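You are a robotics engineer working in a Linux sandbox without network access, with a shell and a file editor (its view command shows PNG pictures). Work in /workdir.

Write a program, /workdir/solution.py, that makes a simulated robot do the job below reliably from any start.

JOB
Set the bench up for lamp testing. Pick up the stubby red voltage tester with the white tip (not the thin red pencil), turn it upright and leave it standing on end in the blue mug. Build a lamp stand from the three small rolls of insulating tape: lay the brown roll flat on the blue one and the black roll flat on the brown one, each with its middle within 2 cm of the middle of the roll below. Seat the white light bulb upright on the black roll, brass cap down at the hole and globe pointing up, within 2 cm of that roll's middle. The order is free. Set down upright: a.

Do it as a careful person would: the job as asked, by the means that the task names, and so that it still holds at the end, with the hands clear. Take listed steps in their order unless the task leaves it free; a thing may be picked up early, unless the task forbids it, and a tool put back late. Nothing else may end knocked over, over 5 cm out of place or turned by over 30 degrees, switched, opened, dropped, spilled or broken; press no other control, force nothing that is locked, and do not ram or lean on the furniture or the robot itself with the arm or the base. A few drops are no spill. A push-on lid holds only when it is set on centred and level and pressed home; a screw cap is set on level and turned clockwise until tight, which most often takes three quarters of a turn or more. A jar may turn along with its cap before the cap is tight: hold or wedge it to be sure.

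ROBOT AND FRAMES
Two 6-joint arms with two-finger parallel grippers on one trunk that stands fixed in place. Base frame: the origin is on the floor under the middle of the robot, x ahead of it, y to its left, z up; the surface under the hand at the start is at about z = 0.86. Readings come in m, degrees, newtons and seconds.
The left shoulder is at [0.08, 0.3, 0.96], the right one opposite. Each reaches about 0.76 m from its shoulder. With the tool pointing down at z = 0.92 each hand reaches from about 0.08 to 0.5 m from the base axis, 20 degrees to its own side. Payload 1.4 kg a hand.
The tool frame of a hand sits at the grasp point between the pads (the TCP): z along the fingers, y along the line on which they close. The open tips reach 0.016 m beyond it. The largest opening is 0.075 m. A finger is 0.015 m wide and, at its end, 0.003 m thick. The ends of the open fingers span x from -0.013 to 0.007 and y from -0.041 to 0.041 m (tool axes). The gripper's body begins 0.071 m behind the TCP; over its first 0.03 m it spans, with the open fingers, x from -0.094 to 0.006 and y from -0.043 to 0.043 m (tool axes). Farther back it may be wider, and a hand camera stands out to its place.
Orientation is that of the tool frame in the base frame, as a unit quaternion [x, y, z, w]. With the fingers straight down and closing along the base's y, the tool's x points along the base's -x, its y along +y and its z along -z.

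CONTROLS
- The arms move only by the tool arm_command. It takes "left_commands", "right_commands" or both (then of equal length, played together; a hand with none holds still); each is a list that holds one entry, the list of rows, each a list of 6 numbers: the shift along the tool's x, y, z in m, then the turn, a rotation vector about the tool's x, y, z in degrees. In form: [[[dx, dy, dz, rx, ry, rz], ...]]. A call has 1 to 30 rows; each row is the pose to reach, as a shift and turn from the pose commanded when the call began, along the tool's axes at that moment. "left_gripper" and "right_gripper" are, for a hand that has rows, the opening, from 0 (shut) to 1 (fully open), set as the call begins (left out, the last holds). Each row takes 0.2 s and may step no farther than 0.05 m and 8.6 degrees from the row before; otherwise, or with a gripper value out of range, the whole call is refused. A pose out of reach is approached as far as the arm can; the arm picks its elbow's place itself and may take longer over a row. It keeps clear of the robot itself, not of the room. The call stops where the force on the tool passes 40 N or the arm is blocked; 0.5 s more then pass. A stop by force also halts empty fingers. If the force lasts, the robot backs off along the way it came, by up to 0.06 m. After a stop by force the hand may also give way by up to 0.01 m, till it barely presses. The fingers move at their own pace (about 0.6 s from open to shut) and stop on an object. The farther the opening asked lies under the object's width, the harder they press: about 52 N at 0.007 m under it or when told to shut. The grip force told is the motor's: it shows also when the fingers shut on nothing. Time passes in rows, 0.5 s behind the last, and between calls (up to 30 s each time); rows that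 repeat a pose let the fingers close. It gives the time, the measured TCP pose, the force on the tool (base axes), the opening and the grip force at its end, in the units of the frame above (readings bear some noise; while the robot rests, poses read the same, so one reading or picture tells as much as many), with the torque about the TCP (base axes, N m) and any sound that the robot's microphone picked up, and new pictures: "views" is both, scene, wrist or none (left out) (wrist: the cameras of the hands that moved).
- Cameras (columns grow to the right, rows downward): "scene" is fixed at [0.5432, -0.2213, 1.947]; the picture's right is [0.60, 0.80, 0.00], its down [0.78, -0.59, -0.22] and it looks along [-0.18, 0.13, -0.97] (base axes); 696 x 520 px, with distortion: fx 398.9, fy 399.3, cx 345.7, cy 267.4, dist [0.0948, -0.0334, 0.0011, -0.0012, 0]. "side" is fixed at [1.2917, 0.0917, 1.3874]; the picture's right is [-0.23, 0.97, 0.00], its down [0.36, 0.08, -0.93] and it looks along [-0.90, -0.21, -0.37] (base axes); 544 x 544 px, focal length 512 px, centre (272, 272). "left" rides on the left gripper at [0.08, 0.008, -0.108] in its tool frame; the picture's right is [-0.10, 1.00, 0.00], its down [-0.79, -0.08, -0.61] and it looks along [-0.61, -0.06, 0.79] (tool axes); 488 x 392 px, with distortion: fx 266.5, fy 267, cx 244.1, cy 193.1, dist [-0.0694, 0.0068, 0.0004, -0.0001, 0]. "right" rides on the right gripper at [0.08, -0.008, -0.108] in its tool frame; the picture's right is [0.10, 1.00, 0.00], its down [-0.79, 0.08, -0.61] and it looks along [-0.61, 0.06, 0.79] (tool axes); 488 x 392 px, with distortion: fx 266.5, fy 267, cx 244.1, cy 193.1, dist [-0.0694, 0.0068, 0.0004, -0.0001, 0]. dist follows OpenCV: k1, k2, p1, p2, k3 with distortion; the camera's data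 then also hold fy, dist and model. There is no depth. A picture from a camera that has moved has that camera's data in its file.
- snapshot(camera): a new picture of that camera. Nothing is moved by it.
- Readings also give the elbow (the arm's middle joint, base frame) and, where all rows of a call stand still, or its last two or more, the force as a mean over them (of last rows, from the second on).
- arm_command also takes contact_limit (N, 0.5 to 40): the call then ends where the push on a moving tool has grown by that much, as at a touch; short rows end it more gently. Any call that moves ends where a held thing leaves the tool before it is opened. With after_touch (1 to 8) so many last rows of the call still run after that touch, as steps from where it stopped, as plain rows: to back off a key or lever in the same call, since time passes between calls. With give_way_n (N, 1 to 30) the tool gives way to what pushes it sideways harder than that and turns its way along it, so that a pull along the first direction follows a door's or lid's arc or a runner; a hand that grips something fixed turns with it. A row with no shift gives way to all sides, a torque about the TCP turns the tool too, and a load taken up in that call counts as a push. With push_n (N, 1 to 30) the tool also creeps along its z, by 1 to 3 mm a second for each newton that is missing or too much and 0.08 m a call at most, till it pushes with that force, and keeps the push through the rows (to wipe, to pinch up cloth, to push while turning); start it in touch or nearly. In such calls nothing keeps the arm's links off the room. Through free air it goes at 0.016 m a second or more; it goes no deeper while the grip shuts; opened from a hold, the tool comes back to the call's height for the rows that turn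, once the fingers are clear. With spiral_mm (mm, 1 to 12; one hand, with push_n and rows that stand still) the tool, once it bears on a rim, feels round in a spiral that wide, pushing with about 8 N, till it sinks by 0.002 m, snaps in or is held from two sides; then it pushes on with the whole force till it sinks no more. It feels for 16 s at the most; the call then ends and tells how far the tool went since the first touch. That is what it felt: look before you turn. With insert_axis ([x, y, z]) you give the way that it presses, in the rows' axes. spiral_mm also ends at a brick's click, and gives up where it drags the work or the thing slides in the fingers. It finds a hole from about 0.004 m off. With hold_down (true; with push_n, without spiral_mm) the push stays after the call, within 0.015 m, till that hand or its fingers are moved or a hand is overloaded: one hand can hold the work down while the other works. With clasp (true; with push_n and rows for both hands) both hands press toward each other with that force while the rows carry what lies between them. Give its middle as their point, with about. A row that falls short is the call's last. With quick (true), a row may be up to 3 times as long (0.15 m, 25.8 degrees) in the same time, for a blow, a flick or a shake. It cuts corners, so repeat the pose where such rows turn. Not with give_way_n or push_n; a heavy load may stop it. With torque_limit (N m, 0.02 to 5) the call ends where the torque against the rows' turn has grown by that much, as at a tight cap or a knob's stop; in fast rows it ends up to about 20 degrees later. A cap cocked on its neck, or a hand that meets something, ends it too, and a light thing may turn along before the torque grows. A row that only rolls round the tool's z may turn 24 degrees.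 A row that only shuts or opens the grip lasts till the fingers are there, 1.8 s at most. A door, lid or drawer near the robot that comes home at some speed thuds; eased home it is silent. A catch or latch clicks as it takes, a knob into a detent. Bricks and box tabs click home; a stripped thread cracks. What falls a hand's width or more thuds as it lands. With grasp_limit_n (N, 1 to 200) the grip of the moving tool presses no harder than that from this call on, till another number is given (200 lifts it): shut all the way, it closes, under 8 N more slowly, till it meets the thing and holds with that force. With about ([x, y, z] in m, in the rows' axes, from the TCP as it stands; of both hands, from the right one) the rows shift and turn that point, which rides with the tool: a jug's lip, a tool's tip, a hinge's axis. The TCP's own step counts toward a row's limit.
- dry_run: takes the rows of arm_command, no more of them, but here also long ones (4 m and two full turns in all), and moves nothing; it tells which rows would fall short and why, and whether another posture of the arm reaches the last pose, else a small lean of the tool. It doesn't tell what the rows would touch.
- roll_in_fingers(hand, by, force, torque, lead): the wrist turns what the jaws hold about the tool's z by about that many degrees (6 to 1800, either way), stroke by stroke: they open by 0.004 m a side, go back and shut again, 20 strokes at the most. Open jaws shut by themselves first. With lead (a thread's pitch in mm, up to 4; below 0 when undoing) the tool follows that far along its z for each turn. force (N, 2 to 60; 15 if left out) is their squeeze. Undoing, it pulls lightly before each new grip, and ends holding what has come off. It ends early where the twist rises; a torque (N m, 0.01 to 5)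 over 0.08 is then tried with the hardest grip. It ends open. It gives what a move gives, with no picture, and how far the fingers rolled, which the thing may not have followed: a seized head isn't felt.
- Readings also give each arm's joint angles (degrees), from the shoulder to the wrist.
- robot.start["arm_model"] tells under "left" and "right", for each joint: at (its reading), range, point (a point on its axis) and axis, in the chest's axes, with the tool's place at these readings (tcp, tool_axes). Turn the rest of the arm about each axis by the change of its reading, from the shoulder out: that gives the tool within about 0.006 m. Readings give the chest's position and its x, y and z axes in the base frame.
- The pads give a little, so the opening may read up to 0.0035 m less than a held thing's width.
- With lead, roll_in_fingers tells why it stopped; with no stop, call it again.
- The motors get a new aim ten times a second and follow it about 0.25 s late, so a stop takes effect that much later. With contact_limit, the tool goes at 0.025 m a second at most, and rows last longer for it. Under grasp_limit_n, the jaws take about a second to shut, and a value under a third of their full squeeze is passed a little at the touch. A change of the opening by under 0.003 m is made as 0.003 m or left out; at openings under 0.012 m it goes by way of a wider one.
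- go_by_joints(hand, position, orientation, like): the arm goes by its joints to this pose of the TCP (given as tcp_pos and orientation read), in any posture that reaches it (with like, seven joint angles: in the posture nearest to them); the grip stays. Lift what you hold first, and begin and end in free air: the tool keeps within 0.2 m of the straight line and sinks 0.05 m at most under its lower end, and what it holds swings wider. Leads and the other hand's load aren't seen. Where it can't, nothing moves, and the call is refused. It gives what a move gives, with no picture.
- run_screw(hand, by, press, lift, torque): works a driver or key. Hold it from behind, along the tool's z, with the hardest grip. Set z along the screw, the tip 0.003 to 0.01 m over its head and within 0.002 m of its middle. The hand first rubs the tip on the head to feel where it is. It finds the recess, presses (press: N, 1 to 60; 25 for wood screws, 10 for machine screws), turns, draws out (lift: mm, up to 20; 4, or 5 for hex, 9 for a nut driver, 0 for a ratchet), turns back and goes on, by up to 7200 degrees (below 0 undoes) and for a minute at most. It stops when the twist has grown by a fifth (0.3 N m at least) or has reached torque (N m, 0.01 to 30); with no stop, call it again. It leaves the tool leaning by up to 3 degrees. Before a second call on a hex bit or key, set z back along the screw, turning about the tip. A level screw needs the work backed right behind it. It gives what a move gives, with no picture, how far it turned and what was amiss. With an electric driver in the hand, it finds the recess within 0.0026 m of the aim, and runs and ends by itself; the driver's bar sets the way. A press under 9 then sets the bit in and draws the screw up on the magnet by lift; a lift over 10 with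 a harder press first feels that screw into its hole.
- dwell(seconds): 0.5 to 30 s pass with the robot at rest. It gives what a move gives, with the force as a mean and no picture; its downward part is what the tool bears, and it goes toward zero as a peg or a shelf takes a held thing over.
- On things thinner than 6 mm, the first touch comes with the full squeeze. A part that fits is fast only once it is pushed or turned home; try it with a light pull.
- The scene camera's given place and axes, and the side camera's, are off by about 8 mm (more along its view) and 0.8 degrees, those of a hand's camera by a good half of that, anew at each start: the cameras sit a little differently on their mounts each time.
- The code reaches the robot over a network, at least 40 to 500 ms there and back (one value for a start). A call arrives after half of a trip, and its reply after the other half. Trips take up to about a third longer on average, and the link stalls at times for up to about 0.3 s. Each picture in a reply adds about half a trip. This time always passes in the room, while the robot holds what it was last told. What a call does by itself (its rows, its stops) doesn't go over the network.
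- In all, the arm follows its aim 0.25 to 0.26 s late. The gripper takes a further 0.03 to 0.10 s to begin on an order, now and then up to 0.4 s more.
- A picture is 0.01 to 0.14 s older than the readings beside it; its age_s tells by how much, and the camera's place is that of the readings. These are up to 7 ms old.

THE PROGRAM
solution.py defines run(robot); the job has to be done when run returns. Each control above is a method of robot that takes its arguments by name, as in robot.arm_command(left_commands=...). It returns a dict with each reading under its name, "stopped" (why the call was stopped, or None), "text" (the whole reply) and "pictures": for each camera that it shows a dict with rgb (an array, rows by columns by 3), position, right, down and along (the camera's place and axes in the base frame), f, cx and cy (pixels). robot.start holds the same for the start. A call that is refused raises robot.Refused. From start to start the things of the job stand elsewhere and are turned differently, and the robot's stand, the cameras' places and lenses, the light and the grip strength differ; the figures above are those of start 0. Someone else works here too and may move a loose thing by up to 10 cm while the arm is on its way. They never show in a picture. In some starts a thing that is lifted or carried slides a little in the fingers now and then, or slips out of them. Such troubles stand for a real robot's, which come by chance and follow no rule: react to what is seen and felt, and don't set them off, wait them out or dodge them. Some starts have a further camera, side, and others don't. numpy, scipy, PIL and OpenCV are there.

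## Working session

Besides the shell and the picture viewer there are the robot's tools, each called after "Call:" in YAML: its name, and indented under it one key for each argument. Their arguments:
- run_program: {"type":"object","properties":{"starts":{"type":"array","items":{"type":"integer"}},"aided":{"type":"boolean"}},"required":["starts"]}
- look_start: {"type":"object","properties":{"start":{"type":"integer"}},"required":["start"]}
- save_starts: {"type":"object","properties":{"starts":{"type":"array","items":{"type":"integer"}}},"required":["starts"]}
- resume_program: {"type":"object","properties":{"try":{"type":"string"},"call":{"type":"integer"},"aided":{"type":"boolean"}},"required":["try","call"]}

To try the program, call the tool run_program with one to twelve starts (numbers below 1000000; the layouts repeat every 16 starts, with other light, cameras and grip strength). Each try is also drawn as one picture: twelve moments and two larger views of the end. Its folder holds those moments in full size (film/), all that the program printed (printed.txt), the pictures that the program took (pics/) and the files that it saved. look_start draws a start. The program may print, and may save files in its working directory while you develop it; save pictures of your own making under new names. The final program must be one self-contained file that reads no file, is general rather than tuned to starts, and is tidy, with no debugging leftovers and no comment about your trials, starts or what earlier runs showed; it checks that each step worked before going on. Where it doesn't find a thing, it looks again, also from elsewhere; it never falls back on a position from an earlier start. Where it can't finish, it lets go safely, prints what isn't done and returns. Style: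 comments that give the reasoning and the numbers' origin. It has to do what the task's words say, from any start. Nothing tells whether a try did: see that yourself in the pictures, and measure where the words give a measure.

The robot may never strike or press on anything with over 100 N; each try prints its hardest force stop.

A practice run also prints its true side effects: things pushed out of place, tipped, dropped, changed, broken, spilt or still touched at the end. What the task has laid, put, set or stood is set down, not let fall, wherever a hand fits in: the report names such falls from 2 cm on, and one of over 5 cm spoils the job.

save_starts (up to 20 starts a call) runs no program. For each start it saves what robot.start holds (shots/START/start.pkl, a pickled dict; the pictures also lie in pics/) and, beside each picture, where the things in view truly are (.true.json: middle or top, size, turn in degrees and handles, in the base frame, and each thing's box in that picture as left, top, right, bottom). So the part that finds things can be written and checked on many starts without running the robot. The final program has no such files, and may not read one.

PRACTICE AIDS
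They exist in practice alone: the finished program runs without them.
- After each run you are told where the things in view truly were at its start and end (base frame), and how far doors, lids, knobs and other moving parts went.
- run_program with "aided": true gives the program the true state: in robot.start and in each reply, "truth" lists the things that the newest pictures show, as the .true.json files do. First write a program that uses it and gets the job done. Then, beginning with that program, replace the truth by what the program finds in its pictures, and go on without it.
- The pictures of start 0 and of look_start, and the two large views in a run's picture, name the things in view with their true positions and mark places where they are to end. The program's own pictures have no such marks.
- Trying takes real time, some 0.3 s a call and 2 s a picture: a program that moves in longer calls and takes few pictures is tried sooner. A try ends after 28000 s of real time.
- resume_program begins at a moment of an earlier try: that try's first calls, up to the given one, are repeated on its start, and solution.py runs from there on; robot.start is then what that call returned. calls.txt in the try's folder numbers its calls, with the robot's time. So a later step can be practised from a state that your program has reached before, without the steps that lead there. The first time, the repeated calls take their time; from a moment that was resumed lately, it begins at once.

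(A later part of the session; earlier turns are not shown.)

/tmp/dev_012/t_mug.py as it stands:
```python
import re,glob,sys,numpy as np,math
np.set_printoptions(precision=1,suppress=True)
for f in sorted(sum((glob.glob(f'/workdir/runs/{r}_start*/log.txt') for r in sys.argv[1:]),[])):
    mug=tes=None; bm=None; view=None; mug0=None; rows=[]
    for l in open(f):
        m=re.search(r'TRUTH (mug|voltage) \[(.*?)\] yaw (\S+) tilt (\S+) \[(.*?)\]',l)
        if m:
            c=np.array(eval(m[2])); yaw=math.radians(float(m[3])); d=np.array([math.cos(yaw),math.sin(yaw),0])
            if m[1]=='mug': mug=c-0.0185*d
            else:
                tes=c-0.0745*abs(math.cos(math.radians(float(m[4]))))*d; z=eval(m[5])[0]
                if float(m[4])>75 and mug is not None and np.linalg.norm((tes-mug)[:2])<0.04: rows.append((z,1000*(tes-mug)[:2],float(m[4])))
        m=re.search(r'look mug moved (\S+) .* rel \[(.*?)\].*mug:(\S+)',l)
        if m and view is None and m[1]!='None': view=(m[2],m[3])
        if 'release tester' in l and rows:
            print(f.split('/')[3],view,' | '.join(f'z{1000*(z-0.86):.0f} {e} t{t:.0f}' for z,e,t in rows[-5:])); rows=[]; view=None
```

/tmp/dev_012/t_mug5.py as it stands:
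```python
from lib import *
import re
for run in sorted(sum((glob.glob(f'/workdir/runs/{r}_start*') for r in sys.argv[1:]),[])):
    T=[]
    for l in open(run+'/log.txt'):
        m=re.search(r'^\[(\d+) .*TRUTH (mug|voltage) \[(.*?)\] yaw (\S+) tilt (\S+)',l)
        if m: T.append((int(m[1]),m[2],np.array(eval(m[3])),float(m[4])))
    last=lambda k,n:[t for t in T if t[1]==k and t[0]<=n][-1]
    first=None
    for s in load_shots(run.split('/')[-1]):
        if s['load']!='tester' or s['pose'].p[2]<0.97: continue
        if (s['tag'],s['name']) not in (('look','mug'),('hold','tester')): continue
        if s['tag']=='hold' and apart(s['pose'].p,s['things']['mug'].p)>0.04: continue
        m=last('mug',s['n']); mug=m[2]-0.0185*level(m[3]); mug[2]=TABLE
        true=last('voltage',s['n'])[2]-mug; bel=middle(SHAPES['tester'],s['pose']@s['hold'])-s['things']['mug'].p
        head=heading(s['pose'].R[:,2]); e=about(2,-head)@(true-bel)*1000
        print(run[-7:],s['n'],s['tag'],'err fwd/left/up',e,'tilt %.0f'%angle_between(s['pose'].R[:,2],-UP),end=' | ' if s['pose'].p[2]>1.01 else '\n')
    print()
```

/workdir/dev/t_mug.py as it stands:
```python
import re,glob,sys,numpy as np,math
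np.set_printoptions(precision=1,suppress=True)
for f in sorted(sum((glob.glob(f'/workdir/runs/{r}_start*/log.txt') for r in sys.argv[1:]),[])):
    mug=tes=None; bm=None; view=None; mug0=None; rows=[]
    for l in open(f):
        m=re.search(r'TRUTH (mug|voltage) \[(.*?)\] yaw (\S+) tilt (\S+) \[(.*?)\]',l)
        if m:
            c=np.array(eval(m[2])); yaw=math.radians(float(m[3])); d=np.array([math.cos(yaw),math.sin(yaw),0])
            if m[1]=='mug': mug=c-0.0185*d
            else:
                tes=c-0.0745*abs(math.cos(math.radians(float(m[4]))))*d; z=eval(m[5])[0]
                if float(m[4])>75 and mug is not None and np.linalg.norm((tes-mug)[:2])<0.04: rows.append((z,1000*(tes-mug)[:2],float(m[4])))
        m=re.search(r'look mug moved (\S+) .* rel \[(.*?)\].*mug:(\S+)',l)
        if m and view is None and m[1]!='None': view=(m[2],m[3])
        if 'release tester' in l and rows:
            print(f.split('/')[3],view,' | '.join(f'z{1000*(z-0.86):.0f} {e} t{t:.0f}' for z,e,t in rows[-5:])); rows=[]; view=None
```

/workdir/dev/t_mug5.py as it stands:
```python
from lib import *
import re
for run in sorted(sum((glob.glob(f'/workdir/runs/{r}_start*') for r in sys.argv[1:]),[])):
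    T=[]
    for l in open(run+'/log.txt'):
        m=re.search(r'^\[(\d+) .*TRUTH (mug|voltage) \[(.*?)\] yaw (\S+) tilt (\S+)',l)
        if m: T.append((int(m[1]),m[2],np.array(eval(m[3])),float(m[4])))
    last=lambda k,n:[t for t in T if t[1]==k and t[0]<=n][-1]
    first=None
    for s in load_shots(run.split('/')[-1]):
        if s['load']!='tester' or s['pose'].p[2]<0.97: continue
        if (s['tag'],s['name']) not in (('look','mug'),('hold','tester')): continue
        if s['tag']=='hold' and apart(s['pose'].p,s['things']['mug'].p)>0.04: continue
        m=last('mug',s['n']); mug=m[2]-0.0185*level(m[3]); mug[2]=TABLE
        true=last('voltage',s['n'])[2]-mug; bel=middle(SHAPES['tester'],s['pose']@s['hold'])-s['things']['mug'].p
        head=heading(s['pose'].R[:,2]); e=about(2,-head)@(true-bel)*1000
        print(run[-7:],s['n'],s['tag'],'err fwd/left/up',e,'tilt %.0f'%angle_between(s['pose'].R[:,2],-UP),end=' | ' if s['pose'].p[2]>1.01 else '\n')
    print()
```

Call:
run_program:
  starts: [18,66,82,63,26,17,59,29]
  aided: true

```text
start 18: the program ran to its end; ended at 326 s after 170 calls; force stops 0; side effects: none; picture: runs/014_start18/film.png
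truly, at the start (base frame, m): voltage pen middle [0.654, 0.32, 0.87], turned 105.0 degrees; mug middle [0.566, 0.107, 0.907], turned 153.0 degrees; roll of insulating tape middle [0.594, -0.223, 0.869], turned -50.0 degrees; roll of insulating tape middle [0.62, -0.027, 0.869], turned -26.0 degrees; roll of insulating tape middle [0.481, -0.144, 0.869], turned -8.0 degrees; lamp marked a middle [0.772, -0.28, 0.906], turned -3.0 degrees; voltage pen power switch middle [0.663, 0.286, 0.884], turned to -7.0 degrees (shut -7.0, open 7.0); right rail screw middle [0.841, 0.27, 0.903], slid to 0.0 (shut 0.0, open 0.016)
truly, at the end (base frame, m): voltage pen middle [0.577, 0.082, 0.942], turned -144.0 degrees; mug middle [0.566, 0.107, 0.907], turned 153.0 degrees; roll of insulating tape middle [0.624, -0.022, 0.888], turned -28.0 degrees; roll of insulating tape middle [0.62, -0.027, 0.869], turned -26.0 degrees; roll of insulating tape middle [0.627, -0.018, 0.907], turned 13.0 degrees; lamp marked a middle [0.634, -0.024, 0.963], turned 27.0 degrees
truly, parts that move: voltage pen power switch turns from -7 (shut) to 7 (open) degrees: -7 at the start, -7 to -7 on the way, -7 at the end; right rail screw slides from 0 (shut) to 16 (open) mm: 0 at the start, 0 to 0 on the way, 0 at the end; left rail screw slides from 0 (shut) to 16 (open) mm: 0 at the start, 0 to 0 on the way, 0 at the end; left rail bracket turns from 0 (shut) to 90 (open) degrees: -0 at the start, -0 to -0 on the way, -0 at the end; right rail bracket turns from 0 (shut) to 90 (open) degrees: -0 at the start, -0 to -0 on the way, -0 at the end; left dowel slides from 0 (shut) to 12 (open) mm: 0 at the start, 0 to 0 on the way, 0 at the end; right dowel slides from 0 (shut) to 12 (open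) mm: 0 at the start, 0 to 0 on the way, 0 at the end
While trying to stand the voltage tester in the mug: the fingers do not get round the tester.
The bench is set up for lamp testing.

start 66: the program ran to its end; ended at 320 s after 170 calls; force stops 0; side effects: none; picture: runs/014_start66/film.png
truly, at the start (base frame, m): voltage pen middle [0.654, 0.32, 0.87], turned 105.0 degrees; mug middle [0.566, 0.107, 0.907], turned 153.0 degrees; roll of insulating tape middle [0.594, -0.223, 0.869], turned -50.0 degrees; roll of insulating tape middle [0.62, -0.027, 0.869], turned -26.0 degrees; roll of insulating tape middle [0.481, -0.144, 0.869], turned -8.0 degrees; lamp marked a middle [0.772, -0.28, 0.906], turned -3.0 degrees; voltage pen power switch middle [0.663, 0.286, 0.884], turned to -7.0 degrees (shut -7.0, open 7.0); right rail screw middle [0.841, 0.27, 0.903], slid to 0.0 (shut 0.0, open 0.016)
truly, at the end (base frame, m): voltage pen middle [0.565, 0.106, 0.941], turned 157.0 degrees; mug middle [0.566, 0.107, 0.907], turned 153.0 degrees; roll of insulating tape middle [0.624, -0.022, 0.888], turned -30.0 degrees; roll of insulating tape middle [0.62, -0.027, 0.869], turned -26.0 degrees; roll of insulating tape middle [0.624, -0.02, 0.907], turned 8.0 degrees; lamp marked a middle [0.619, -0.022, 0.963], turned 27.0 degrees
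truly, parts that move: voltage pen power switch turns from -7 (shut) to 7 (open) degrees: -7 at the start, -7 to -7 on the way, -7 at the end; right rail screw slides from 0 (shut) to 16 (open) mm: 0 at the start, 0 to 0 on the way, 0 at the end; left rail screw slides from 0 (shut) to 16 (open) mm: 0 at the start, 0 to 0 on the way, 0 at the end; left rail bracket turns from 0 (shut) to 90 (open) degrees: -0 at the start, -0 to -0 on the way, -0 at the end; right rail bracket turns from 0 (shut) to 90 (open) degrees: -0 at the start, -0 to -0 on the way, -0 at the end; left dowel slides from 0 (shut) to 12 (open) mm: 0 at the start, 0 to 0 on the way, 0 at the end; right dowel slides from 0 (shut) to 12 (open) mm: 0 at the start, 0 to 0 on the way, 0 at the end
While trying to stand the voltage tester in the mug: the tester has moved.
The bench is set up for lamp testing.

start 82: the program ran to its end; ended at 289 s after 160 calls; force stops 0; side effects: none; picture: runs/014_start82/film.png
truly, at the start (base frame, m): voltage pen middle [0.654, 0.32, 0.87], turned 105.0 degrees; mug middle [0.566, 0.107, 0.907], turned 153.0 degrees; roll of insulating tape middle [0.594, -0.223, 0.869], turned -50.0 degrees; roll of insulating tape middle [0.62, -0.027, 0.869], turned -26.0 degrees; roll of insulating tape middle [0.481, -0.144, 0.869], turned -8.0 degrees; lamp marked a middle [0.772, -0.28, 0.906], turned -3.0 degrees; voltage pen power switch middle [0.663, 0.286, 0.884], turned to -7.0 degrees (shut -7.0, open 7.0); right rail screw middle [0.841, 0.27, 0.903], slid to 0.0 (shut 0.0, open 0.016)
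truly, at the end (base frame, m): voltage pen middle [0.585, 0.099, 0.942], turned 133.0 degrees; mug middle [0.566, 0.107, 0.907], turned 153.0 degrees; roll of insulating tape middle [0.622, -0.028, 0.888], turned -39.0 degrees; roll of insulating tape middle [0.62, -0.027, 0.869], turned -26.0 degrees; roll of insulating tape middle [0.621, -0.027, 0.907], turned 2.0 degrees; lamp marked a middle [0.621, -0.027, 0.963], turned 27.0 degrees
truly, parts that move: voltage pen power switch turns from -7 (shut) to 7 (open) degrees: -7 at the start, -7 to -7 on the way, -7 at the end; right rail screw slides from 0 (shut) to 16 (open) mm: 0 at the start, 0 to 0 on the way, 0 at the end; left rail screw slides from 0 (shut) to 16 (open) mm: 0 at the start, 0 to 0 on the way, 0 at the end; left rail bracket turns from 0 (shut) to 90 (open) degrees: -0 at the start, -0 to -0 on the way, -0 at the end; right rail bracket turns from 0 (shut) to 90 (open) degrees: -0 at the start, -0 to -0 on the way, -0 at the end; left dowel slides from 0 (shut) to 12 (open) mm: 0 at the start, 0 to 0 on the way, 0 at the end; right dowel slides from 0 (shut) to 12 (open) mm: 0 at the start, 0 to 0 on the way, 0 at the end
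The bench is set up for lamp testing.

start 63: the program ran to its end; ended at 495 s after 295 calls; force stops 0; side effects: none; picture: runs/014_start63/film.png
truly, at the start (base frame, m): voltage pen middle [0.464, 0.185, 0.87], turned -20.0 degrees; mug middle [0.497, 0.068, 0.907], turned -169.0 degrees; roll of insulating tape middle [0.392, -0.196, 0.869], turned 74.0 degrees; roll of insulating tape middle [0.655, -0.153, 0.869], turned 76.0 degrees; roll of insulating tape middle [0.448, -0.031, 0.869], turned 5.0 degrees; lamp marked a middle [0.566, -0.21, 0.906], turned -93.0 degrees; voltage pen power switch middle [0.431, 0.197, 0.884], turned to -7.0 degrees (shut -7.0, open 7.0); right rail screw middle [0.741, 0.22, 0.903], slid to 0.0 (shut 0.0, open 0.016); carcass rail middle [0.75, 0.3, 0.878], turned -93.0 degrees; right rail bracket middle [0.754, 0.22, 0.903], turned to -0.0 degrees (shut 0.0, open 90.0); front leg plate middle [0.73, -0.52, 0.877], turned -90.0 degrees; left dowel middle [0.744, 0.09, 0.906], slid to 0.0 (shut 0.0, open 0.012); right dowel middle [0.756, -0.05, 0.906], slid to 0.0 (shut 0.0, open 0.012); dowelled rail middle [0.75, 0.02, 0.878], turned -85.0 degrees
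truly, at the end (base frame, m): voltage pen middle [0.498, 0.072, 0.941], turned 155.0 degrees; mug middle [0.497, 0.068, 0.907], turned -169.0 degrees; roll of insulating tape middle [0.659, -0.152, 0.888], turned 74.0 degrees; roll of insulating tape middle [0.655, -0.153, 0.869], turned 76.0 degrees; roll of insulating tape middle [0.662, -0.151, 0.907], turned -23.0 degrees; lamp marked a middle [0.663, -0.149, 0.963], turned -103.0 degrees
truly, parts that move: voltage pen power switch turns from -7 (shut) to 7 (open) degrees: -7 at the start, -7 to -7 on the way, -7 at the end; right rail screw slides from 0 (shut) to 16 (open) mm: 0 at the start, 0 to 0 on the way, 0 at the end; right rail bracket turns from 0 (shut) to 90 (open) degrees: -0 at the start, -0 to -0 on the way, -0 at the end; left dowel slides from 0 (shut) to 12 (open) mm: 0 at the start, 0 to 0 on the way, 0 at the end; right dowel slides from 0 (shut) to 12 (open) mm: 0 at the start, 0 to 0 on the way, 0 at the end; left rail screw slides from 0 (shut) to 16 (open) mm: 0 at the start, 0 to 0 on the way, 0 at the end; left rail bracket turns from 0 (shut) to 90 (open) degrees: -0 at the start, -0 to -0 on the way, -0 at the end; hot glue gun trigger slides from 0 (shut) to 8 (open) mm: -0 at the start, -0 to -0 on the way, -0 at the end
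While trying to lay the brown roll on the blue one: the brown roll has moved.
While trying to seat the bulb on the black roll: the bulb slipped out of the fingers.
While trying to seat the bulb on the black roll: the bulb slipped out of the fingers.
The bench is set up for lamp testing.

start 26: the program ran to its end; ended at 209 s after 132 calls; force stops 0; side effects: none; picture: runs/014_start26/film.png
truly, at the start (base frame, m): voltage pen middle [0.435, 0.318, 0.87], turned 117.0 degrees; mug middle [0.683, 0.019, 0.907], turned -84.0 degrees; roll of insulating tape middle [0.442, -0.168, 0.869], turned -115.0 degrees; roll of insulating tape middle [0.567, -0.05, 0.869], turned 159.0 degrees; roll of insulating tape middle [0.427, 0.008, 0.869], turned 87.0 degrees; lamp marked a middle [0.658, -0.26, 0.906], turned 40.0 degrees; voltage pen power switch middle [0.451, 0.287, 0.884], turned to -7.0 degrees (shut -7.0, open 7.0); front leg plate middle [0.78, -0.47, 0.877], turned -90.0 degrees
truly, at the end (base frame, m): voltage pen middle [0.677, 0.035, 0.942], turned -153.0 degrees; mug middle [0.683, 0.019, 0.907], turned -84.0 degrees; roll of insulating tape middle [0.568, -0.051, 0.888], turned -115.0 degrees; roll of insulating tape middle [0.567, -0.05, 0.869], turned 159.0 degrees; roll of insulating tape middle [0.567, -0.051, 0.907], turned 68.0 degrees; lamp marked a middle [0.569, -0.046, 0.963], turned 70.0 degrees
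truly, parts that move: voltage pen power switch turns from -7 (shut) to 7 (open) degrees: -7 at the start, -7 to -6.9 on the way, -7 at the end; right rail screw slides from 0 (shut) to 16 (open) mm: 0 at the start, 0 to 0 on the way, 0 at the end; left rail screw slides from 0 (shut) to 16 (open) mm: 0 at the start, 0 to 0 on the way, 0 at the end; right rail bracket turns from 0 (shut) to 90 (open) degrees: -0 at the start, -0 to -0 on the way, -0 at the end; left rail bracket turns from 0 (shut) to 90 (open) degrees: -0 at the start, -0 to -0 on the way, -0 at the end; left dowel slides from 0 (shut) to 12 (open) mm: 0 at the start, 0 to 0 on the way, 0 at the end; right dowel slides from 0 (shut) to 12 (open) mm: 0 at the start, 0 to 0 on the way, 0 at the end; hot glue gun heat switch turns from -7 (shut) to 7 (open) degrees: -7 at the start, -7 to -7 on the way, -7 at the end
The bench is set up for lamp testing.

start 17: the program ran to its end; ended at 248 s after 150 calls; force stops 0; side effects: none; picture: runs/014_start17/film.png
truly, at the start (base frame, m): voltage pen middle [0.486, 0.214, 0.87], turned 23.0 degrees; mug middle [0.607, 0.072, 0.907], turned 2.0 degrees; roll of insulating tape middle [0.551, -0.267, 0.869], turned 6.0 degrees; roll of insulating tape middle [0.581, -0.045, 0.869], turned -75.0 degrees; roll of insulating tape middle [0.438, -0.013, 0.869], turned -34.0 degrees; lamp marked a middle [0.723, -0.22, 0.906], turned -33.0 degrees; voltage pen power switch middle [0.454, 0.2, 0.884], turned to -7.0 degrees (shut -7.0, open 7.0); right rail screw middle [0.791, 0.22, 0.903], slid to 0.0 (shut 0.0, open 0.016); carcass rail middle [0.8, 0.3, 0.878], turned -93.0 degrees; left rail screw middle [0.799, 0.38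, 0.903], slid to 0.0 (shut 0.0, open 0.016); right rail bracket middle [0.804, 0.22, 0.903], turned to -0.0 degrees (shut 0.0, open 90.0); left rail bracket middle [0.812, 0.379, 0.903], turned to -0.0 degrees (shut 0.0, open 90.0); front leg plate middle [0.78, -0.52, 0.877], turned -90.0 degrees
truly, at the end (base frame, m): voltage pen middle [0.572, 0.079, 0.942], turned 153.0 degrees; mug middle [0.607, 0.072, 0.907], turned 3.0 degrees; roll of insulating tape middle [0.578, -0.042, 0.888], turned 63.0 degrees; roll of insulating tape middle [0.58, -0.045, 0.869], turned -76.0 degrees; roll of insulating tape middle [0.58, -0.038, 0.907], turned -15.0 degrees; lamp marked a middle [0.579, -0.038, 0.963], turned -3.0 degrees
truly, parts that move: voltage pen power switch turns from -7 (shut) to 7 (open) degrees: -7 at the start, -7 to -7 on the way, -7 at the end; right rail screw slides from 0 (shut) to 16 (open) mm: 0 at the start, 0 to 0 on the way, 0 at the end; left rail screw slides from 0 (shut) to 16 (open) mm: 0 at the start, 0 to 0 on the way, 0 at the end; right rail bracket turns from 0 (shut) to 90 (open) degrees: -0 at the start, -0 to -0 on the way, -0 at the end; left rail bracket turns from 0 (shut) to 90 (open) degrees: -0 at the start, -0 to -0 on the way, -0 at the end; left dowel slides from 0 (shut) to 12 (open) mm: 0 at the start, 0 to 0 on the way, 0 at the end; right dowel slides from 0 (shut) to 12 (open) mm: 0 at the start, 0 to 0 on the way, 0 at the end
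The bench is set up for lamp testing.

start 59: the program ran to its end; ended at 319 s after 158 calls; force stops 0; side effects: none; picture: runs/014_start59/film.png
truly, at the start (base frame, m): voltage pen middle [0.547, 0.276, 0.87], turned -170.0 degrees; mug middle [0.589, 0.144, 0.907], turned 50.0 degrees; roll of insulating tape middle [0.484, -0.331, 0.869], turned 63.0 degrees; roll of insulating tape middle [0.546, -0.087, 0.869], turned 18.0 degrees; roll of insulating tape middle [0.42, -0.016, 0.869], turned -157.0 degrees; lamp marked a middle [0.699, -0.272, 0.906], turned 180.0 degrees; voltage pen power switch middle [0.582, 0.282, 0.884], turned to -7.0 degrees (shut -7.0, open 7.0); front leg plate middle [0.73, -0.52, 0.877], turned -90.0 degrees; left rail screw middle [0.749, 0.38, 0.903], slid to 0.0 (shut 0.0, open 0.016); drawer front middle [0.75, 0.66, 0.869], turned -86.0 degrees; left rail bracket middle [0.762, 0.379, 0.903], turned to -0.0 degrees (shut 0.0, open 90.0); right dowel middle [0.756, -0.05, 0.906], slid to 0.0 (shut 0.0, open 0.012); carcass rail middle [0.75, 0.3, 0.878], turned -93.0 degrees
truly, at the end (base frame, m): voltage pen middle [0.561, 0.137, 0.941], turned 157.0 degrees; mug middle [0.589, 0.144, 0.907], turned 50.0 degrees; roll of insulating tape middle [0.547, -0.085, 0.888], turned 77.0 degrees; roll of insulating tape middle [0.546, -0.087, 0.869], turned 18.0 degrees; roll of insulating tape middle [0.548, -0.087, 0.907], turned -167.0 degrees; lamp marked a middle [0.547, -0.087, 0.963], turned -161.0 degrees
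truly, parts that move: voltage pen power switch turns from -7 (shut) to 7 (open) degrees: -7 at the start, -7 to -7 on the way, -7 at the end; left rail screw slides from 0 (shut) to 16 (open) mm: 0 at the start, 0 to 0 on the way, 0 at the end; left rail bracket turns from 0 (shut) to 90 (open) degrees: -0 at the start, -0 to -0 on the way, -0 at the end; right dowel slides from 0 (shut) to 12 (open) mm: 0 at the start, 0 to 0 on the way, 0 at the end; right rail screw slides from 0 (shut) to 16 (open) mm: 0 at the start, 0 to 0 on the way, 0 at the end; right rail bracket turns from 0 (shut) to 90 (open) degrees: -0 at the start, -0 to -0 on the way, -0 at the end; left dowel slides from 0 (shut) to 12 (open) mm: 0 at the start, 0 to 0 on the way, 0 at the end
The bench is set up for lamp testing.

start 29: the program ran to its end; ended at 258 s after 147 calls; force stops 0; side effects: none; picture: runs/014_start29/film.png
truly, at the start (base frame, m): voltage pen middle [0.464, 0.101, 0.87], turned -67.0 degrees; mug middle [0.599, -0.025, 0.907], turned -52.0 degrees; roll of insulating tape middle [0.463, -0.407, 0.869], turned 103.0 degrees; roll of insulating tape middle [0.569, -0.198, 0.869], turned 63.0 degrees; roll of insulating tape middle [0.396, -0.087, 0.869], turned 175.0 degrees; lamp marked a middle [0.675, -0.249, 0.906], turned -9.0 degrees; voltage pen power switch middle [0.45, 0.133, 0.884], turned to -7.0 degrees (shut -7.0, open 7.0); left rail screw middle [0.749, 0.33, 0.903], slid to 0.0 (shut 0.0, open 0.016); carcass rail middle [0.75, 0.25, 0.878], turned -93.0 degrees; left rail bracket middle [0.762, 0.329, 0.903], turned to -0.0 degrees (shut 0.0, open 90.0); right rail screw middle [0.741, 0.17, 0.903], slid to 0.0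 (shut 0.0, open 0.016); right rail bracket middle [0.754, 0.17, 0.903], turned to -0.0 degrees (shut 0.0, open 90.0); right dowel middle [0.756, -0.1, 0.906], slid to 0.0 (shut 0.0, open 0.012); front leg plate middle [0.73, -0.57, 0.877], turned -90.0 degrees; left dowel middle [0.744, 0.04, 0.906], slid to 0.0 (shut 0.0, open 0.012); dowelled rail middle [0.75, -0.03, 0.878], turned -85.0 degrees
truly, at the end (base frame, m): voltage pen middle [0.572, -0.006, 0.941], turned 151.0 degrees; mug middle [0.599, -0.025, 0.907], turned -52.0 degrees; roll of insulating tape middle [0.573, -0.196, 0.888], turned 123.0 degrees; roll of insulating tape middle [0.569, -0.198, 0.869], turned 63.0 degrees; roll of insulating tape middle [0.574, -0.196, 0.907], turned 155.0 degrees; lamp marked a middle [0.576, -0.195, 0.963], turned -10.0 degrees
truly, parts that move: voltage pen power switch turns from -7 (shut) to 7 (open) degrees: -7 at the start, -7 to -7 on the way, -7 at the end; left rail screw slides from 0 (shut) to 16 (open) mm: 0 at the start, 0 to 0 on the way, 0 at the end; left rail bracket turns from 0 (shut) to 90 (open) degrees: -0 at the start, -0 to -0 on the way, -0 at the end; right rail screw slides from 0 (shut) to 16 (open) mm: 0 at the start, 0 to 0 on the way, 0 at the end; right rail bracket turns from 0 (shut) to 90 (open) degrees: -0 at the start, -0 to -0 on the way, -0 at the end; right dowel slides from 0 (shut) to 12 (open) mm: 0 at the start, 0 to 0 on the way, 0 at the end; left dowel slides from 0 (shut) to 12 (open) mm: 0 at the start, 0 to 0 on the way, 0 at the end
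While trying to stand the voltage tester in the mug: the tester has moved.
The bench is set up for lamp testing.
```

```bash
cd /workdir; awk '/TROUBLE/{exit} {print}' runs/014_start18/log.txt | tail -22 | cut -c1-190; echo; grep -A3 "TROUBLE" runs/014_start18/log.txt | cut -c1-200; echo;  awk '/===== bulb/{c++} c>=2' runs/014_start63/log.txt | grep -v "settle\|survey" | cut -c1-190 | head -70
```

```text
[0 0]       TRUTH voltage [0.654, 0.32, 0.87] yaw 105.0 tilt 0 [0.86, 0.88]
[0 0]       TRUTH mug [0.566, 0.107, 0.907] yaw 153.0 tilt 0 [0.86, 0.955]
[0 0]       TRUTH roll of [0.594, -0.223, 0.869] yaw -50.0 tilt 0 [0.86, 0.879]
[0 0]       TRUTH roll of [0.62, -0.027, 0.869] yaw -26.0 tilt 0 [0.86, 0.879]
[0 0]       TRUTH roll of [0.481, -0.144, 0.869] yaw -8.0 tilt 0 [0.86, 0.879]
[0 0]       TRUTH lamp ma [0.772, -0.28, 0.906] yaw -3.0 tilt 0 [0.86, 0.953]
[4 12] mounts (array([-7.2,  2.5,  3.5]), 0.76) (array([ 0.5, -0.2,  2.9]), 0.7)
[5 12] survey None ['blu', 'bro', 'bla', 'mug', 'bul', 'tes']  WIDE-blu:0.97 WIDE-bro:0.93 WIDE-bla:0.89 WIDE-mug:0.86 WIDE-bul:0.84 WIDE-tes:0.80 blu[609.4 -21.5 860. ] bro[ 586.8 -216.5  8
[5 12] plan tester ('left', 'cost 7.0', array([  19.8,  -18.5, -115.9]), 'stop', None)
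[5 12] ===== tester 
[7 34]   travel left [ 562.6  346.7 1015. ] [  19.8  -18.5 -116. ] spare 35 miss [ 1.2  0.5 -1. ]
[8 34] survey 0.14 ['blu', 'bro', 'bla', 'mug', 'bul', 'tes']  blu:0.96 bro:0.93 bla:0.89 gla:0.84 whi:0.83 red:0.80
[9 35] look tester moved 0.4 at [654.7 251.8 870. ] rel [ 67.1  -9.9 202.5] shift [-17.2   6.9   6.3] twist [ 2.2 -2.5  0. ] scores  tes:0.73 mug:0.00
[9 35] plan tester ('left', 'cost 10.7', array([ 35.2, -38.2,  41.2]), 'stop', None)
[10 49]       TRUTH voltage [0.633, 0.391, 0.87] yaw 104.0 tilt 0 [0.86, 0.88]
[10 49]   travel left [608.5 380.7 902.4] [ 33.5 -39.6  44. ] spare 19 miss [ 1.8  0.6 -1.6]
[11 50]   settle calls 1 miss [ 0.8 -0.  -4. ] rot [-0.   0.6  0.1] lag [0. 0. 0.] F [-5.2, -2.3, -0.9]
[12 51] look tester moved 0.5 at [652.7 251.9 870. ] rel [-26.6 -22.2  99.7] shift [-19.  -36.9  11.4] twist [ 1.  -2.1  0.3] scores  tes:0.46 mug:0.52
[17 59]   settle calls 5 miss [12.9  0.8  5.1] rot [-0.3 -0.4 -0.2] lag [18.  12.6  5. ] F [-0.1, 0.2, -1.1]

[17 59] TROUBLE the fingers do not get round the tester
[18 60]   grip 0.075 -> 75.0 N 0.1 F [0.6, -0.3, -1.4]
[20 68]   travel left [ 186.9  571.9 1020. ] [15.  0. -0.] spare 89 miss [-0.6 -1.3  0.1]
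[21 68] update tester [-17.4  69.8   4.6]

[168 282] ===== bulb 
[169 286]   travel right [ 491.1 -325.9 1016.3] [45.   3.1 -1.8] spare 138 miss [-3.   0.1 -3.6]
[171 287] look bulb moved 0.7 at [ 579.7 -328.   860. ] rel [ 53.4  -7.2 175.3] shift [7.8 4.8 8.8] twist [ 0.3 -3.5 -1.4] scores  bul:0.92
[171 287] plan bulb ('right', 'cost 0.4', array([60. ,  3. , -1.7]), 'stop', None)
[172 289]   travel right [ 521.5 -328.3  956.3] [59.9  3.3 -1.9] spare 213 miss [-0.9 -0.3 -2.2]
[174 291] look bulb moved 0.6 at [ 580.2 -328.2  860. ] rel [ 56.7  -1.2 101.9] shift [ 5.6  5.7 10.5] twist [ 0.5 -3.5 -1.4] scores  bul:0.78 bla:0.59
[176 294] look bulb moved 0.6 at [ 580.4 -327.6  860. ] rel [50.8  0.8 80.2] shift [ 5.2  4.4 10.4] twist [ 0.5 -3.5 -1.3] scores  bul:0.68 bla:0.52
[179 297] look bulb moved 0.3 at [ 580.4 -327.3  860. ] rel [53.3  0.5 57.4] shift [ 5.4  3.7 10.2] twist [ 0.6 -3.5 -1.2] scores  bul:0.68 bla:0.57
[181 299] look bulb moved 0.1 at [ 580.3 -327.4  860. ] rel [52.7 -0.5 38.1] shift [ 5.4  3.9 10.1] twist [ 0.6 -3.6 -1.2] scores  bul:0.71 bla:0.53
[182 302]   grip 0.0 -> 57.0 N 12.8 F [-3.0, -0.3, 1.2]
[183 303]       TRUTH lamp ma [0.567, -0.328, 0.907] yaw -100.0 tilt 0 [0.86, 0.953]
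[183 303] STOPPED stopped in row 4 (right hand): the held thing left the tool; the commanded pose is now the measured one | 
[184 304] TROUBLE the bulb slipped out of the fingers
[185 306]       TRUTH lamp ma [0.567, -0.33, 0.906] yaw -99.0 tilt 0 [0.86, 0.953]
[185 306]   grip 0.075 -> 74.9 N 0.0 F [0.9, 0.1, -0.2]
[187 313]   travel right [ 186.8 -572.1 1020. ] [15. -0.  0.] spare 112 miss [-1.  -1.1  1. ]
[188 313] plan bulb ('right', 'cost 0.4', array([60. ,  3.1, -1.8]), 'stop', None)
[188 313] ===== bulb 
[189 319]   travel right [ 492.2 -326.1 1016.3] [44.9  3.4 -2. ] spare 135 miss [ 0.8  0.8 -1.1]
[191 320] look bulb moved 1.2 at [ 579.6 -326.5  860. ] rel [ 48.8   0.2 171.2] shift [7.2 1.9 8.5] twist [ 0.5 -3.7 -1.6] scores  bul:0.93
[191 320] plan bulb ('right', 'cost 0.4', array([60. ,  2.7, -1.5]), 'stop', None)
[192 322]   travel right [ 521.4 -326.7  956.3] [60.   3.  -1.7] spare 212 miss [-1.5  1.7 -3.9]
[195 325] look bulb moved 0.7 at [ 580.2 -326.7  860. ] rel [ 58.6  -0.8 102.9] shift [ 4.8  2.5 10.9] twist [ 0.6 -3.5 -1.6] scores  bul:0.77 bla:0.60
[198 328] look bulb moved 0.3 at [ 580. -327.  860.] rel [52.4 -1.1 76.7] shift [ 5.4  3.1 10.7] twist [ 0.6 -3.3 -1.7] scores  bul:0.69 bla:0.52
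[200 331] look bulb moved 0.5 at [ 580.4 -326.6  860. ] rel [51.8  0.8 58.2] shift [ 4.7  2.4 10.3] twist [ 0.6 -3.3 -1.6] scores  bul:0.67 bla:0.48
[202 333] look bulb moved 0.1 at [ 580.3 -326.6  860. ] rel [52.9  0.6 37.9] shift [ 4.9  2.3 10. ] twist [ 0.7 -3.5 -1.5] scores  bul:0.74 bla:0.50
[203 336]   grip 0.0 -> 56.6 N 12.3 F [-3.2, 0.3, -0.1]
[204 337]       TRUTH lamp ma [0.568, -0.33, 0.932] yaw -100.0 tilt 1 [0.885, 0.979]
[205 338] hold bulb True pad in thing [ 1.7  0.4 64.7] lean 61.5 side -0.3 w 56.6
[207 341]       TRUTH lamp ma [0.621, -0.288, 0.887] yaw -58.0 tilt 83 [0.841, 0.933]
[207 341] STOPPED stopped in row 5 (right hand): the held thing left the tool; the commanded pose is now the measured one | 
[208 342] TROUBLE the bulb slipped out of the fingers
[209 344]   grip 0.075 -> 74.9 N 0.0 F [1.5, -0.4, 0.1]
[211 351]   travel right [ 186.8 -572.1 1020. ] [15. -0.  0.] spare 113 miss [ 0.  -1.6 -4.5]
[212 351] update bulb [17.3 12.3 24.4]
[212 351] plan bulb ('right', 'cost 8.7', array([ 35.8,  13.2, -33.9]), 'stop', (array([ 514.9, -326.4,  886.7]), 60))
[212 351] ===== bulb 
[213 370]   travel right [ 574.3 -336.3 1022.8] [ 35.4  14.4 -35.6] spare 33 miss [ 1.4  0.4 -1.8]
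[215 371] look bulb moved 0.9 at [ 598.6 -313.9  881.4] rel [ 53.9  34.1 128. ] shift [8.  0.7 6.1] twist [-0.2 -3.5 -2.2] scores  bul:0.96 bla:0.74
[215 371] plan bulb ('right', 'cost 8.7', array([ 35.9,  12.9, -33.5]), 'stop', (array([ 515.1, -325.6,  886.7]), 60))
[216 377]   travel right [ 605.8 -297.4  932.8] [ 35.5  14.1 -35.2] spare 52 miss [ 0.9  0.1 -4. ]
[218 379] look bulb moved 0.2 at [ 598.5 -313.8  881.4] rel [45.3  1.1 35.2] shift [ 8.7 -0.1  5.9] twist [-0.  -3.8 -2.1] scores  bul:0.95 bla:0.34
[220 381] look bulb moved 0.6 at [ 598.6 -313.1  881.4] rel [46.1 -1.4 15.4] shift [9.  0.8 5.6] twist [-0.1 -3.5 -2.5] scores  bul:0.97 bla:0.71
[222 383] look bulb moved 0.2 at [ 598.7 -312.9  881.4] rel [50.1 -0.2 -3.7] shift [9.2 0.9 5.6] twist [-0.1 -3.2 -2.5] scores  bul:0.95 bla:0.71
[224 386] look bulb moved 0.1 at [ 598.7 -312.8  881.4] rel [ 53.4  -0.1 -23.5] shift [9.2 0.9 5.8] twist [ 0.  -3.3 -2.5] scores  bul:0.96 bla:0.70
[225 388]       TRUTH lamp ma [0.622, -0.289, 0.887] yaw -58.0 tilt 84 [0.841, 0.933]
[225 388]   grip 0.0 -> 57.0 N 12.8 F [-0.1, -0.8, 1.3]
[226 390]       TRUTH lamp ma [0.618, -0.289, 0.908] yaw -58.0 tilt 85 [0.863, 0.953]
[227 390] hold bulb True pad in thing [ 1.6 -0.5 65.4] lean 121.5 side -0.4 w 57.0
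[229 394]       TRUTH lamp ma [0.501, -0.331, 0.901] yaw -33.0 tilt 84 [0.856, 0.946]
[229 394]   travel right [ 521.6 -314.   914. ] [ 20.2  33.  -56.1] spare 73 miss [1.9 0.2 2.7]
[230 394] hold bulb True pad in thing [ 1.6 -0.4 65.4] lean 121.5 side -0.4 w 57.0
[231 396]       TRUTH lamp ma [0.504, -0.331, 0.894] yaw -33.0 tilt 83 [0.849, 0.94]
[232 397]       TRUTH lamp ma [0.504, -0.331, 0.887] yaw -33.0 tilt 84 [0.842, 0.933]
[233 398]       TRUTH lamp ma [0.504, -0.33, 0.887] yaw -32.0 tilt 85 [0.843, 0.932]
[233 398]   release bulb foot [ 493.1 -365.7  883.7] F [2.3, -1.2, 4.5]
[234 400]   grip 0.075 -> 74.9 N 0.1 F [-1.8, 0.0, 1.6]
[235 402] plan bulb ('right', 'cost 1.9', array([  7. ,  -7.8, -60.5]), 'stop', None)
[235 402] ===== bulb 
[236 407]   travel right [ 440.1 -295.9 1003.7] [  7.4  -7.4 -63.8] spare 67 miss [ 0.   0.3 -0.1]
[238 408] look bulb moved 0.7 at [ 493.3 -366.7  881.4] rel [ 41.2 -56.6 133.3] shift [12.2  7.   2.7] twist [ 0.5 -3.2 -2.2] scores  bul:0.96
[238 408] plan bulb ('right', 'cost 1.8', array([  7.1,  -7.7, -61.3]), 'stop', None)
[239 411]   travel right [ 498.6 -336.   943.7] [  7.6  -7.3 -64.6] spare 52 miss [ 0.6  0.4 -1.5]
[241 413] look bulb moved 0.4 at [ 493.3 -366.4  881.4] rel [22.6 -0.5 66.1] shift [11.1  5.9  2.6] twist [ 0.7 -2.8 -2. ] scores  bul:0.89 bla:0.00
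[243 415] look bulb moved 0.7 at [ 494.  -366.1  881.4] rel [34.5  0.2 51. ] shift [10.8  4.5  2.5] twist [ 0.8 -2.6 -1.9] scores  bul:0.95 bla:0.00
[245 418] look bulb moved 0.2 at [ 494.1 -366.   881.4] rel [47.6 -0.6 34.6] shift [10.6  4.6  2.3] twist [ 0.7 -2.5 -1.9] scores  bul:0.95 bla:0.00
[248 421] look bulb moved 0.2 at [ 494.  -366.2  881.4] rel [63.4  0.5 16.4] shift [10.8  4.9  2.1] twist [ 0.7 -2.4 -1.9] scores  bul:0.93 bla:0.00
[249 424]   grip 0.0 -> 56.6 N 13.0 F [0.1, 0.3, 1.3]
[250 425]       TRUTH lamp ma [0.502, -0.332, 0.911] yaw -32.0 tilt 83 [0.865, 0.956]
[251 426] hold bulb True pad in thing [-3.1  0.4 66. ] lean 79.6 side 0.3 w 56.6
```

```bash
cd /workdir/dev; python t_mug.py 014;  python t_mug5.py 014 | grep -v '^$' | sed 's/err fwd.left.up//g' | cut -c1-230; grep -h inspect ../runs/014_*/log.txt | cut -c1-60
```

```text
014_start17 (' 90.9 -94.8 226.1', '0.75') z128 [ 2.5 -2.1] t83 | z34 [ 0.3 -2.5] t82 | z22 [ 2.3 -2.5] t82 | z12 [ 2.3 -2.5] t82 | z7 [ 2.3 -2.5] t82
014_start18 ('-74.9 107.1 232.6', '0.74') z100 [-3.4 -9.6] t101 | z7 [  0.8 -10.2] t98 | z7 [ 7.  -8.3] t100 | z7 [11.5 -3.6] t102
014_start26 ('  58.9 -130.5  251.1', '0.71') z114 [-11.4  -7.9] t95 | z25 [-8.1 -9.4] t96 | z15 [-6.1 -1.9] t96 | z15 [-6.1 -1.9] t96 | z7 [-5.1 -1.8] t96
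014_start29 ('  49.2 -100.   253.7', '0.95') z111 [-2.9 -1.6] t81 | z124 [ 3.4 -4.9] t82 | z31 [ 3.4 -4.9] t82 | z21 [ 5.4 -6.9] t82 | z8 [ 5.3 -7.1] t82
014_start59 ('  48.2 -111.6  209.2', '0.86') z115 [6.6 1. ] t84 | z19 [8.8 1.3] t83 | z8 [ 3.5 -0.4] t83 | z13 [ 3.5 -0.4] t83 | z7 [ 5.7 -1.9] t84
014_start63 ('145.5 -86.9 156.5', '0.00') z111 [-3.9 -2.9] t84 | z121 [ 0.1 -6.9] t84 | z25 [ 2.4 -8.2] t85 | z17 [  4.4 -10.3] t85 | z7 [  5.3 -10.6] t85
014_start66 (' 98.2 -76.8 184.4', '0.74') z121 [-7.4 -1.9] t83 | z119 [-4.4 -3.9] t83 | z26 [-4.3 -3.6] t83 | z16 [0.8 0.1] t83 | z7 [ 3.  -1.5] t84
014_start82 ('-90.   62.5 223.6', '0.70') z22 [ 2.4 -7.8] t94 | z12 [-1.4  5.3] t94 | z9 [-1.4  5.3] t94 | z7 [1.6 2.3] t95 | z7 [2.2 0.1] t96
start17 26 look  [ 3.5 -0.2  0.6] tilt 53 | start17 30 hold  [ 2.  -0.   0.9] tilt 82 | start17 34 look  [ 1.7 -0.9  0.8] tilt 82
start18 45 look  [ -0.   -4.8 -21.8] tilt 60 | start18 49 hold  [ -8.   -5.1 -21.1] tilt 61 | start18 53 look  [  0.4  -2.6 -19. ] tilt 56
start26 24 look  [-6.8 -6.5 -3.8] tilt 51 | start26 28 hold  [-8.5 -8.6 -2.7] tilt 79 | start26 32 look  [-0.4  1.  -0.5] tilt 81
start29 36 look  [ 1.3 -2.6  0.6] tilt 51 | start29 40 hold  [ 5.8 -0.3 -3.3] tilt 83 | start29 44 look  [ 5.4  1.1 -3.3] tilt 83
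start59 48 look  [ 2.8 -1.1 -0.5] tilt 38 | start59 51 hold  [ 7.1  3.2 -6.9] tilt 65 | start59 56 look  [ 1.8  0.9 -1.6] tilt 64
start63 56 look  [-0.5 -3.  -1.8] tilt 64 | start63 60 hold  [ 0.5 -4.  -4.6] tilt 75 | start63 65 look  [ 0.6 -5.2 -6.4] tilt 75
start66 42 look  [-2.  -1.6 -1.5] tilt 45 | start66 46 hold  [-2.9 -3.4 -1.1] tilt 57 | start66 50 look  [-0.4  0.6 -0.9] tilt 57
start82 27 look  [ 5.7 -1.  -5. ] tilt 60 | start82 31 hold  [ 9.3 -0.9 -4.5] tilt 57 | start82 35 look  [ 1.3  0.3 -4.2] tilt 50
[76 138] inspect brown roll off [-2.   1.5 19. ] tilt 0.0 sc
[109 183] inspect black roll off [ 2.5  3.1 19. ] [-1.4  3.3
[144 234] inspect bulb off [-2.6 -0.5 19. ] [ 1.8  3.4 19. ]
[92 208] inspect brown roll off [ 4.2  4.2 19. ] tilt 0.0 sc
[120 248] inspect black roll off [ 1.8  3.1 19. ] [ 4.   4.1
[164 311] inspect bulb off [ 7.5 -3.8 19. ] [ 1.8  3.1 19. ]
[67 116] inspect brown roll off [ 1.7 -0.8 19. ] tilt 0.0 sc
[97 155] inspect black roll off [-0.9 -0.5 19. ] [ 1.6 -0.4 
[126 196] inspect bulb off [ 2.7  5.  19. ] [-1.1  0.5 19. ]
[80 161] inspect brown roll off [ 3.7  1.6 19. ] tilt 0.0 sc
[107 201] inspect black roll off [-0.5 -0.  19. ] [ 6.3  1.7
[141 245] inspect bulb off [ 2.3  2.1 19. ] [-0.9 -0.1 19. ]
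[92 203] inspect brown roll off [ 1.7  2.  19. ] tilt 0.0 sc
[119 247] inspect black roll off [ 0.7 -1.9 19. ] [ 1.7  2.3
[152 304] inspect bulb off [-1.7  1.  19. ] [ 0.1 -3.4 19. ]
[137 240] inspect brown roll off [ 5.7  1.2 19. ] tilt 0.0 s
[168 282] inspect black roll off [ 3.5  1.4 19. ] [ 5.5  1.2
[264 446] inspect bulb off [-17.3  -6.9  19. ] [ 3.5  1.4 19
[292 486] inspect bulb off [ 1.8  2.6 19. ] [ 3.4  1.5 19. ]
[91 192] inspect brown roll off [ 5.4  3.3 19. ] tilt 0.0 sc
[124 244] inspect black roll off [ 0.5  2.8 19. ] [ 4.1  4.1
[164 305] inspect bulb off [-5.  -2.3 19. ] [-0.4  2.8 19. ]
[81 164] inspect brown roll off [ 2.  -1.6 19. ] tilt 0.0 sc
[118 218] inspect black roll off [-0.3  1.5 19. ] [ 2.2 -1.3
[154 274] inspect bulb off [-0.2  0.3 19. ] [-1.1  1.8 19. ]
```

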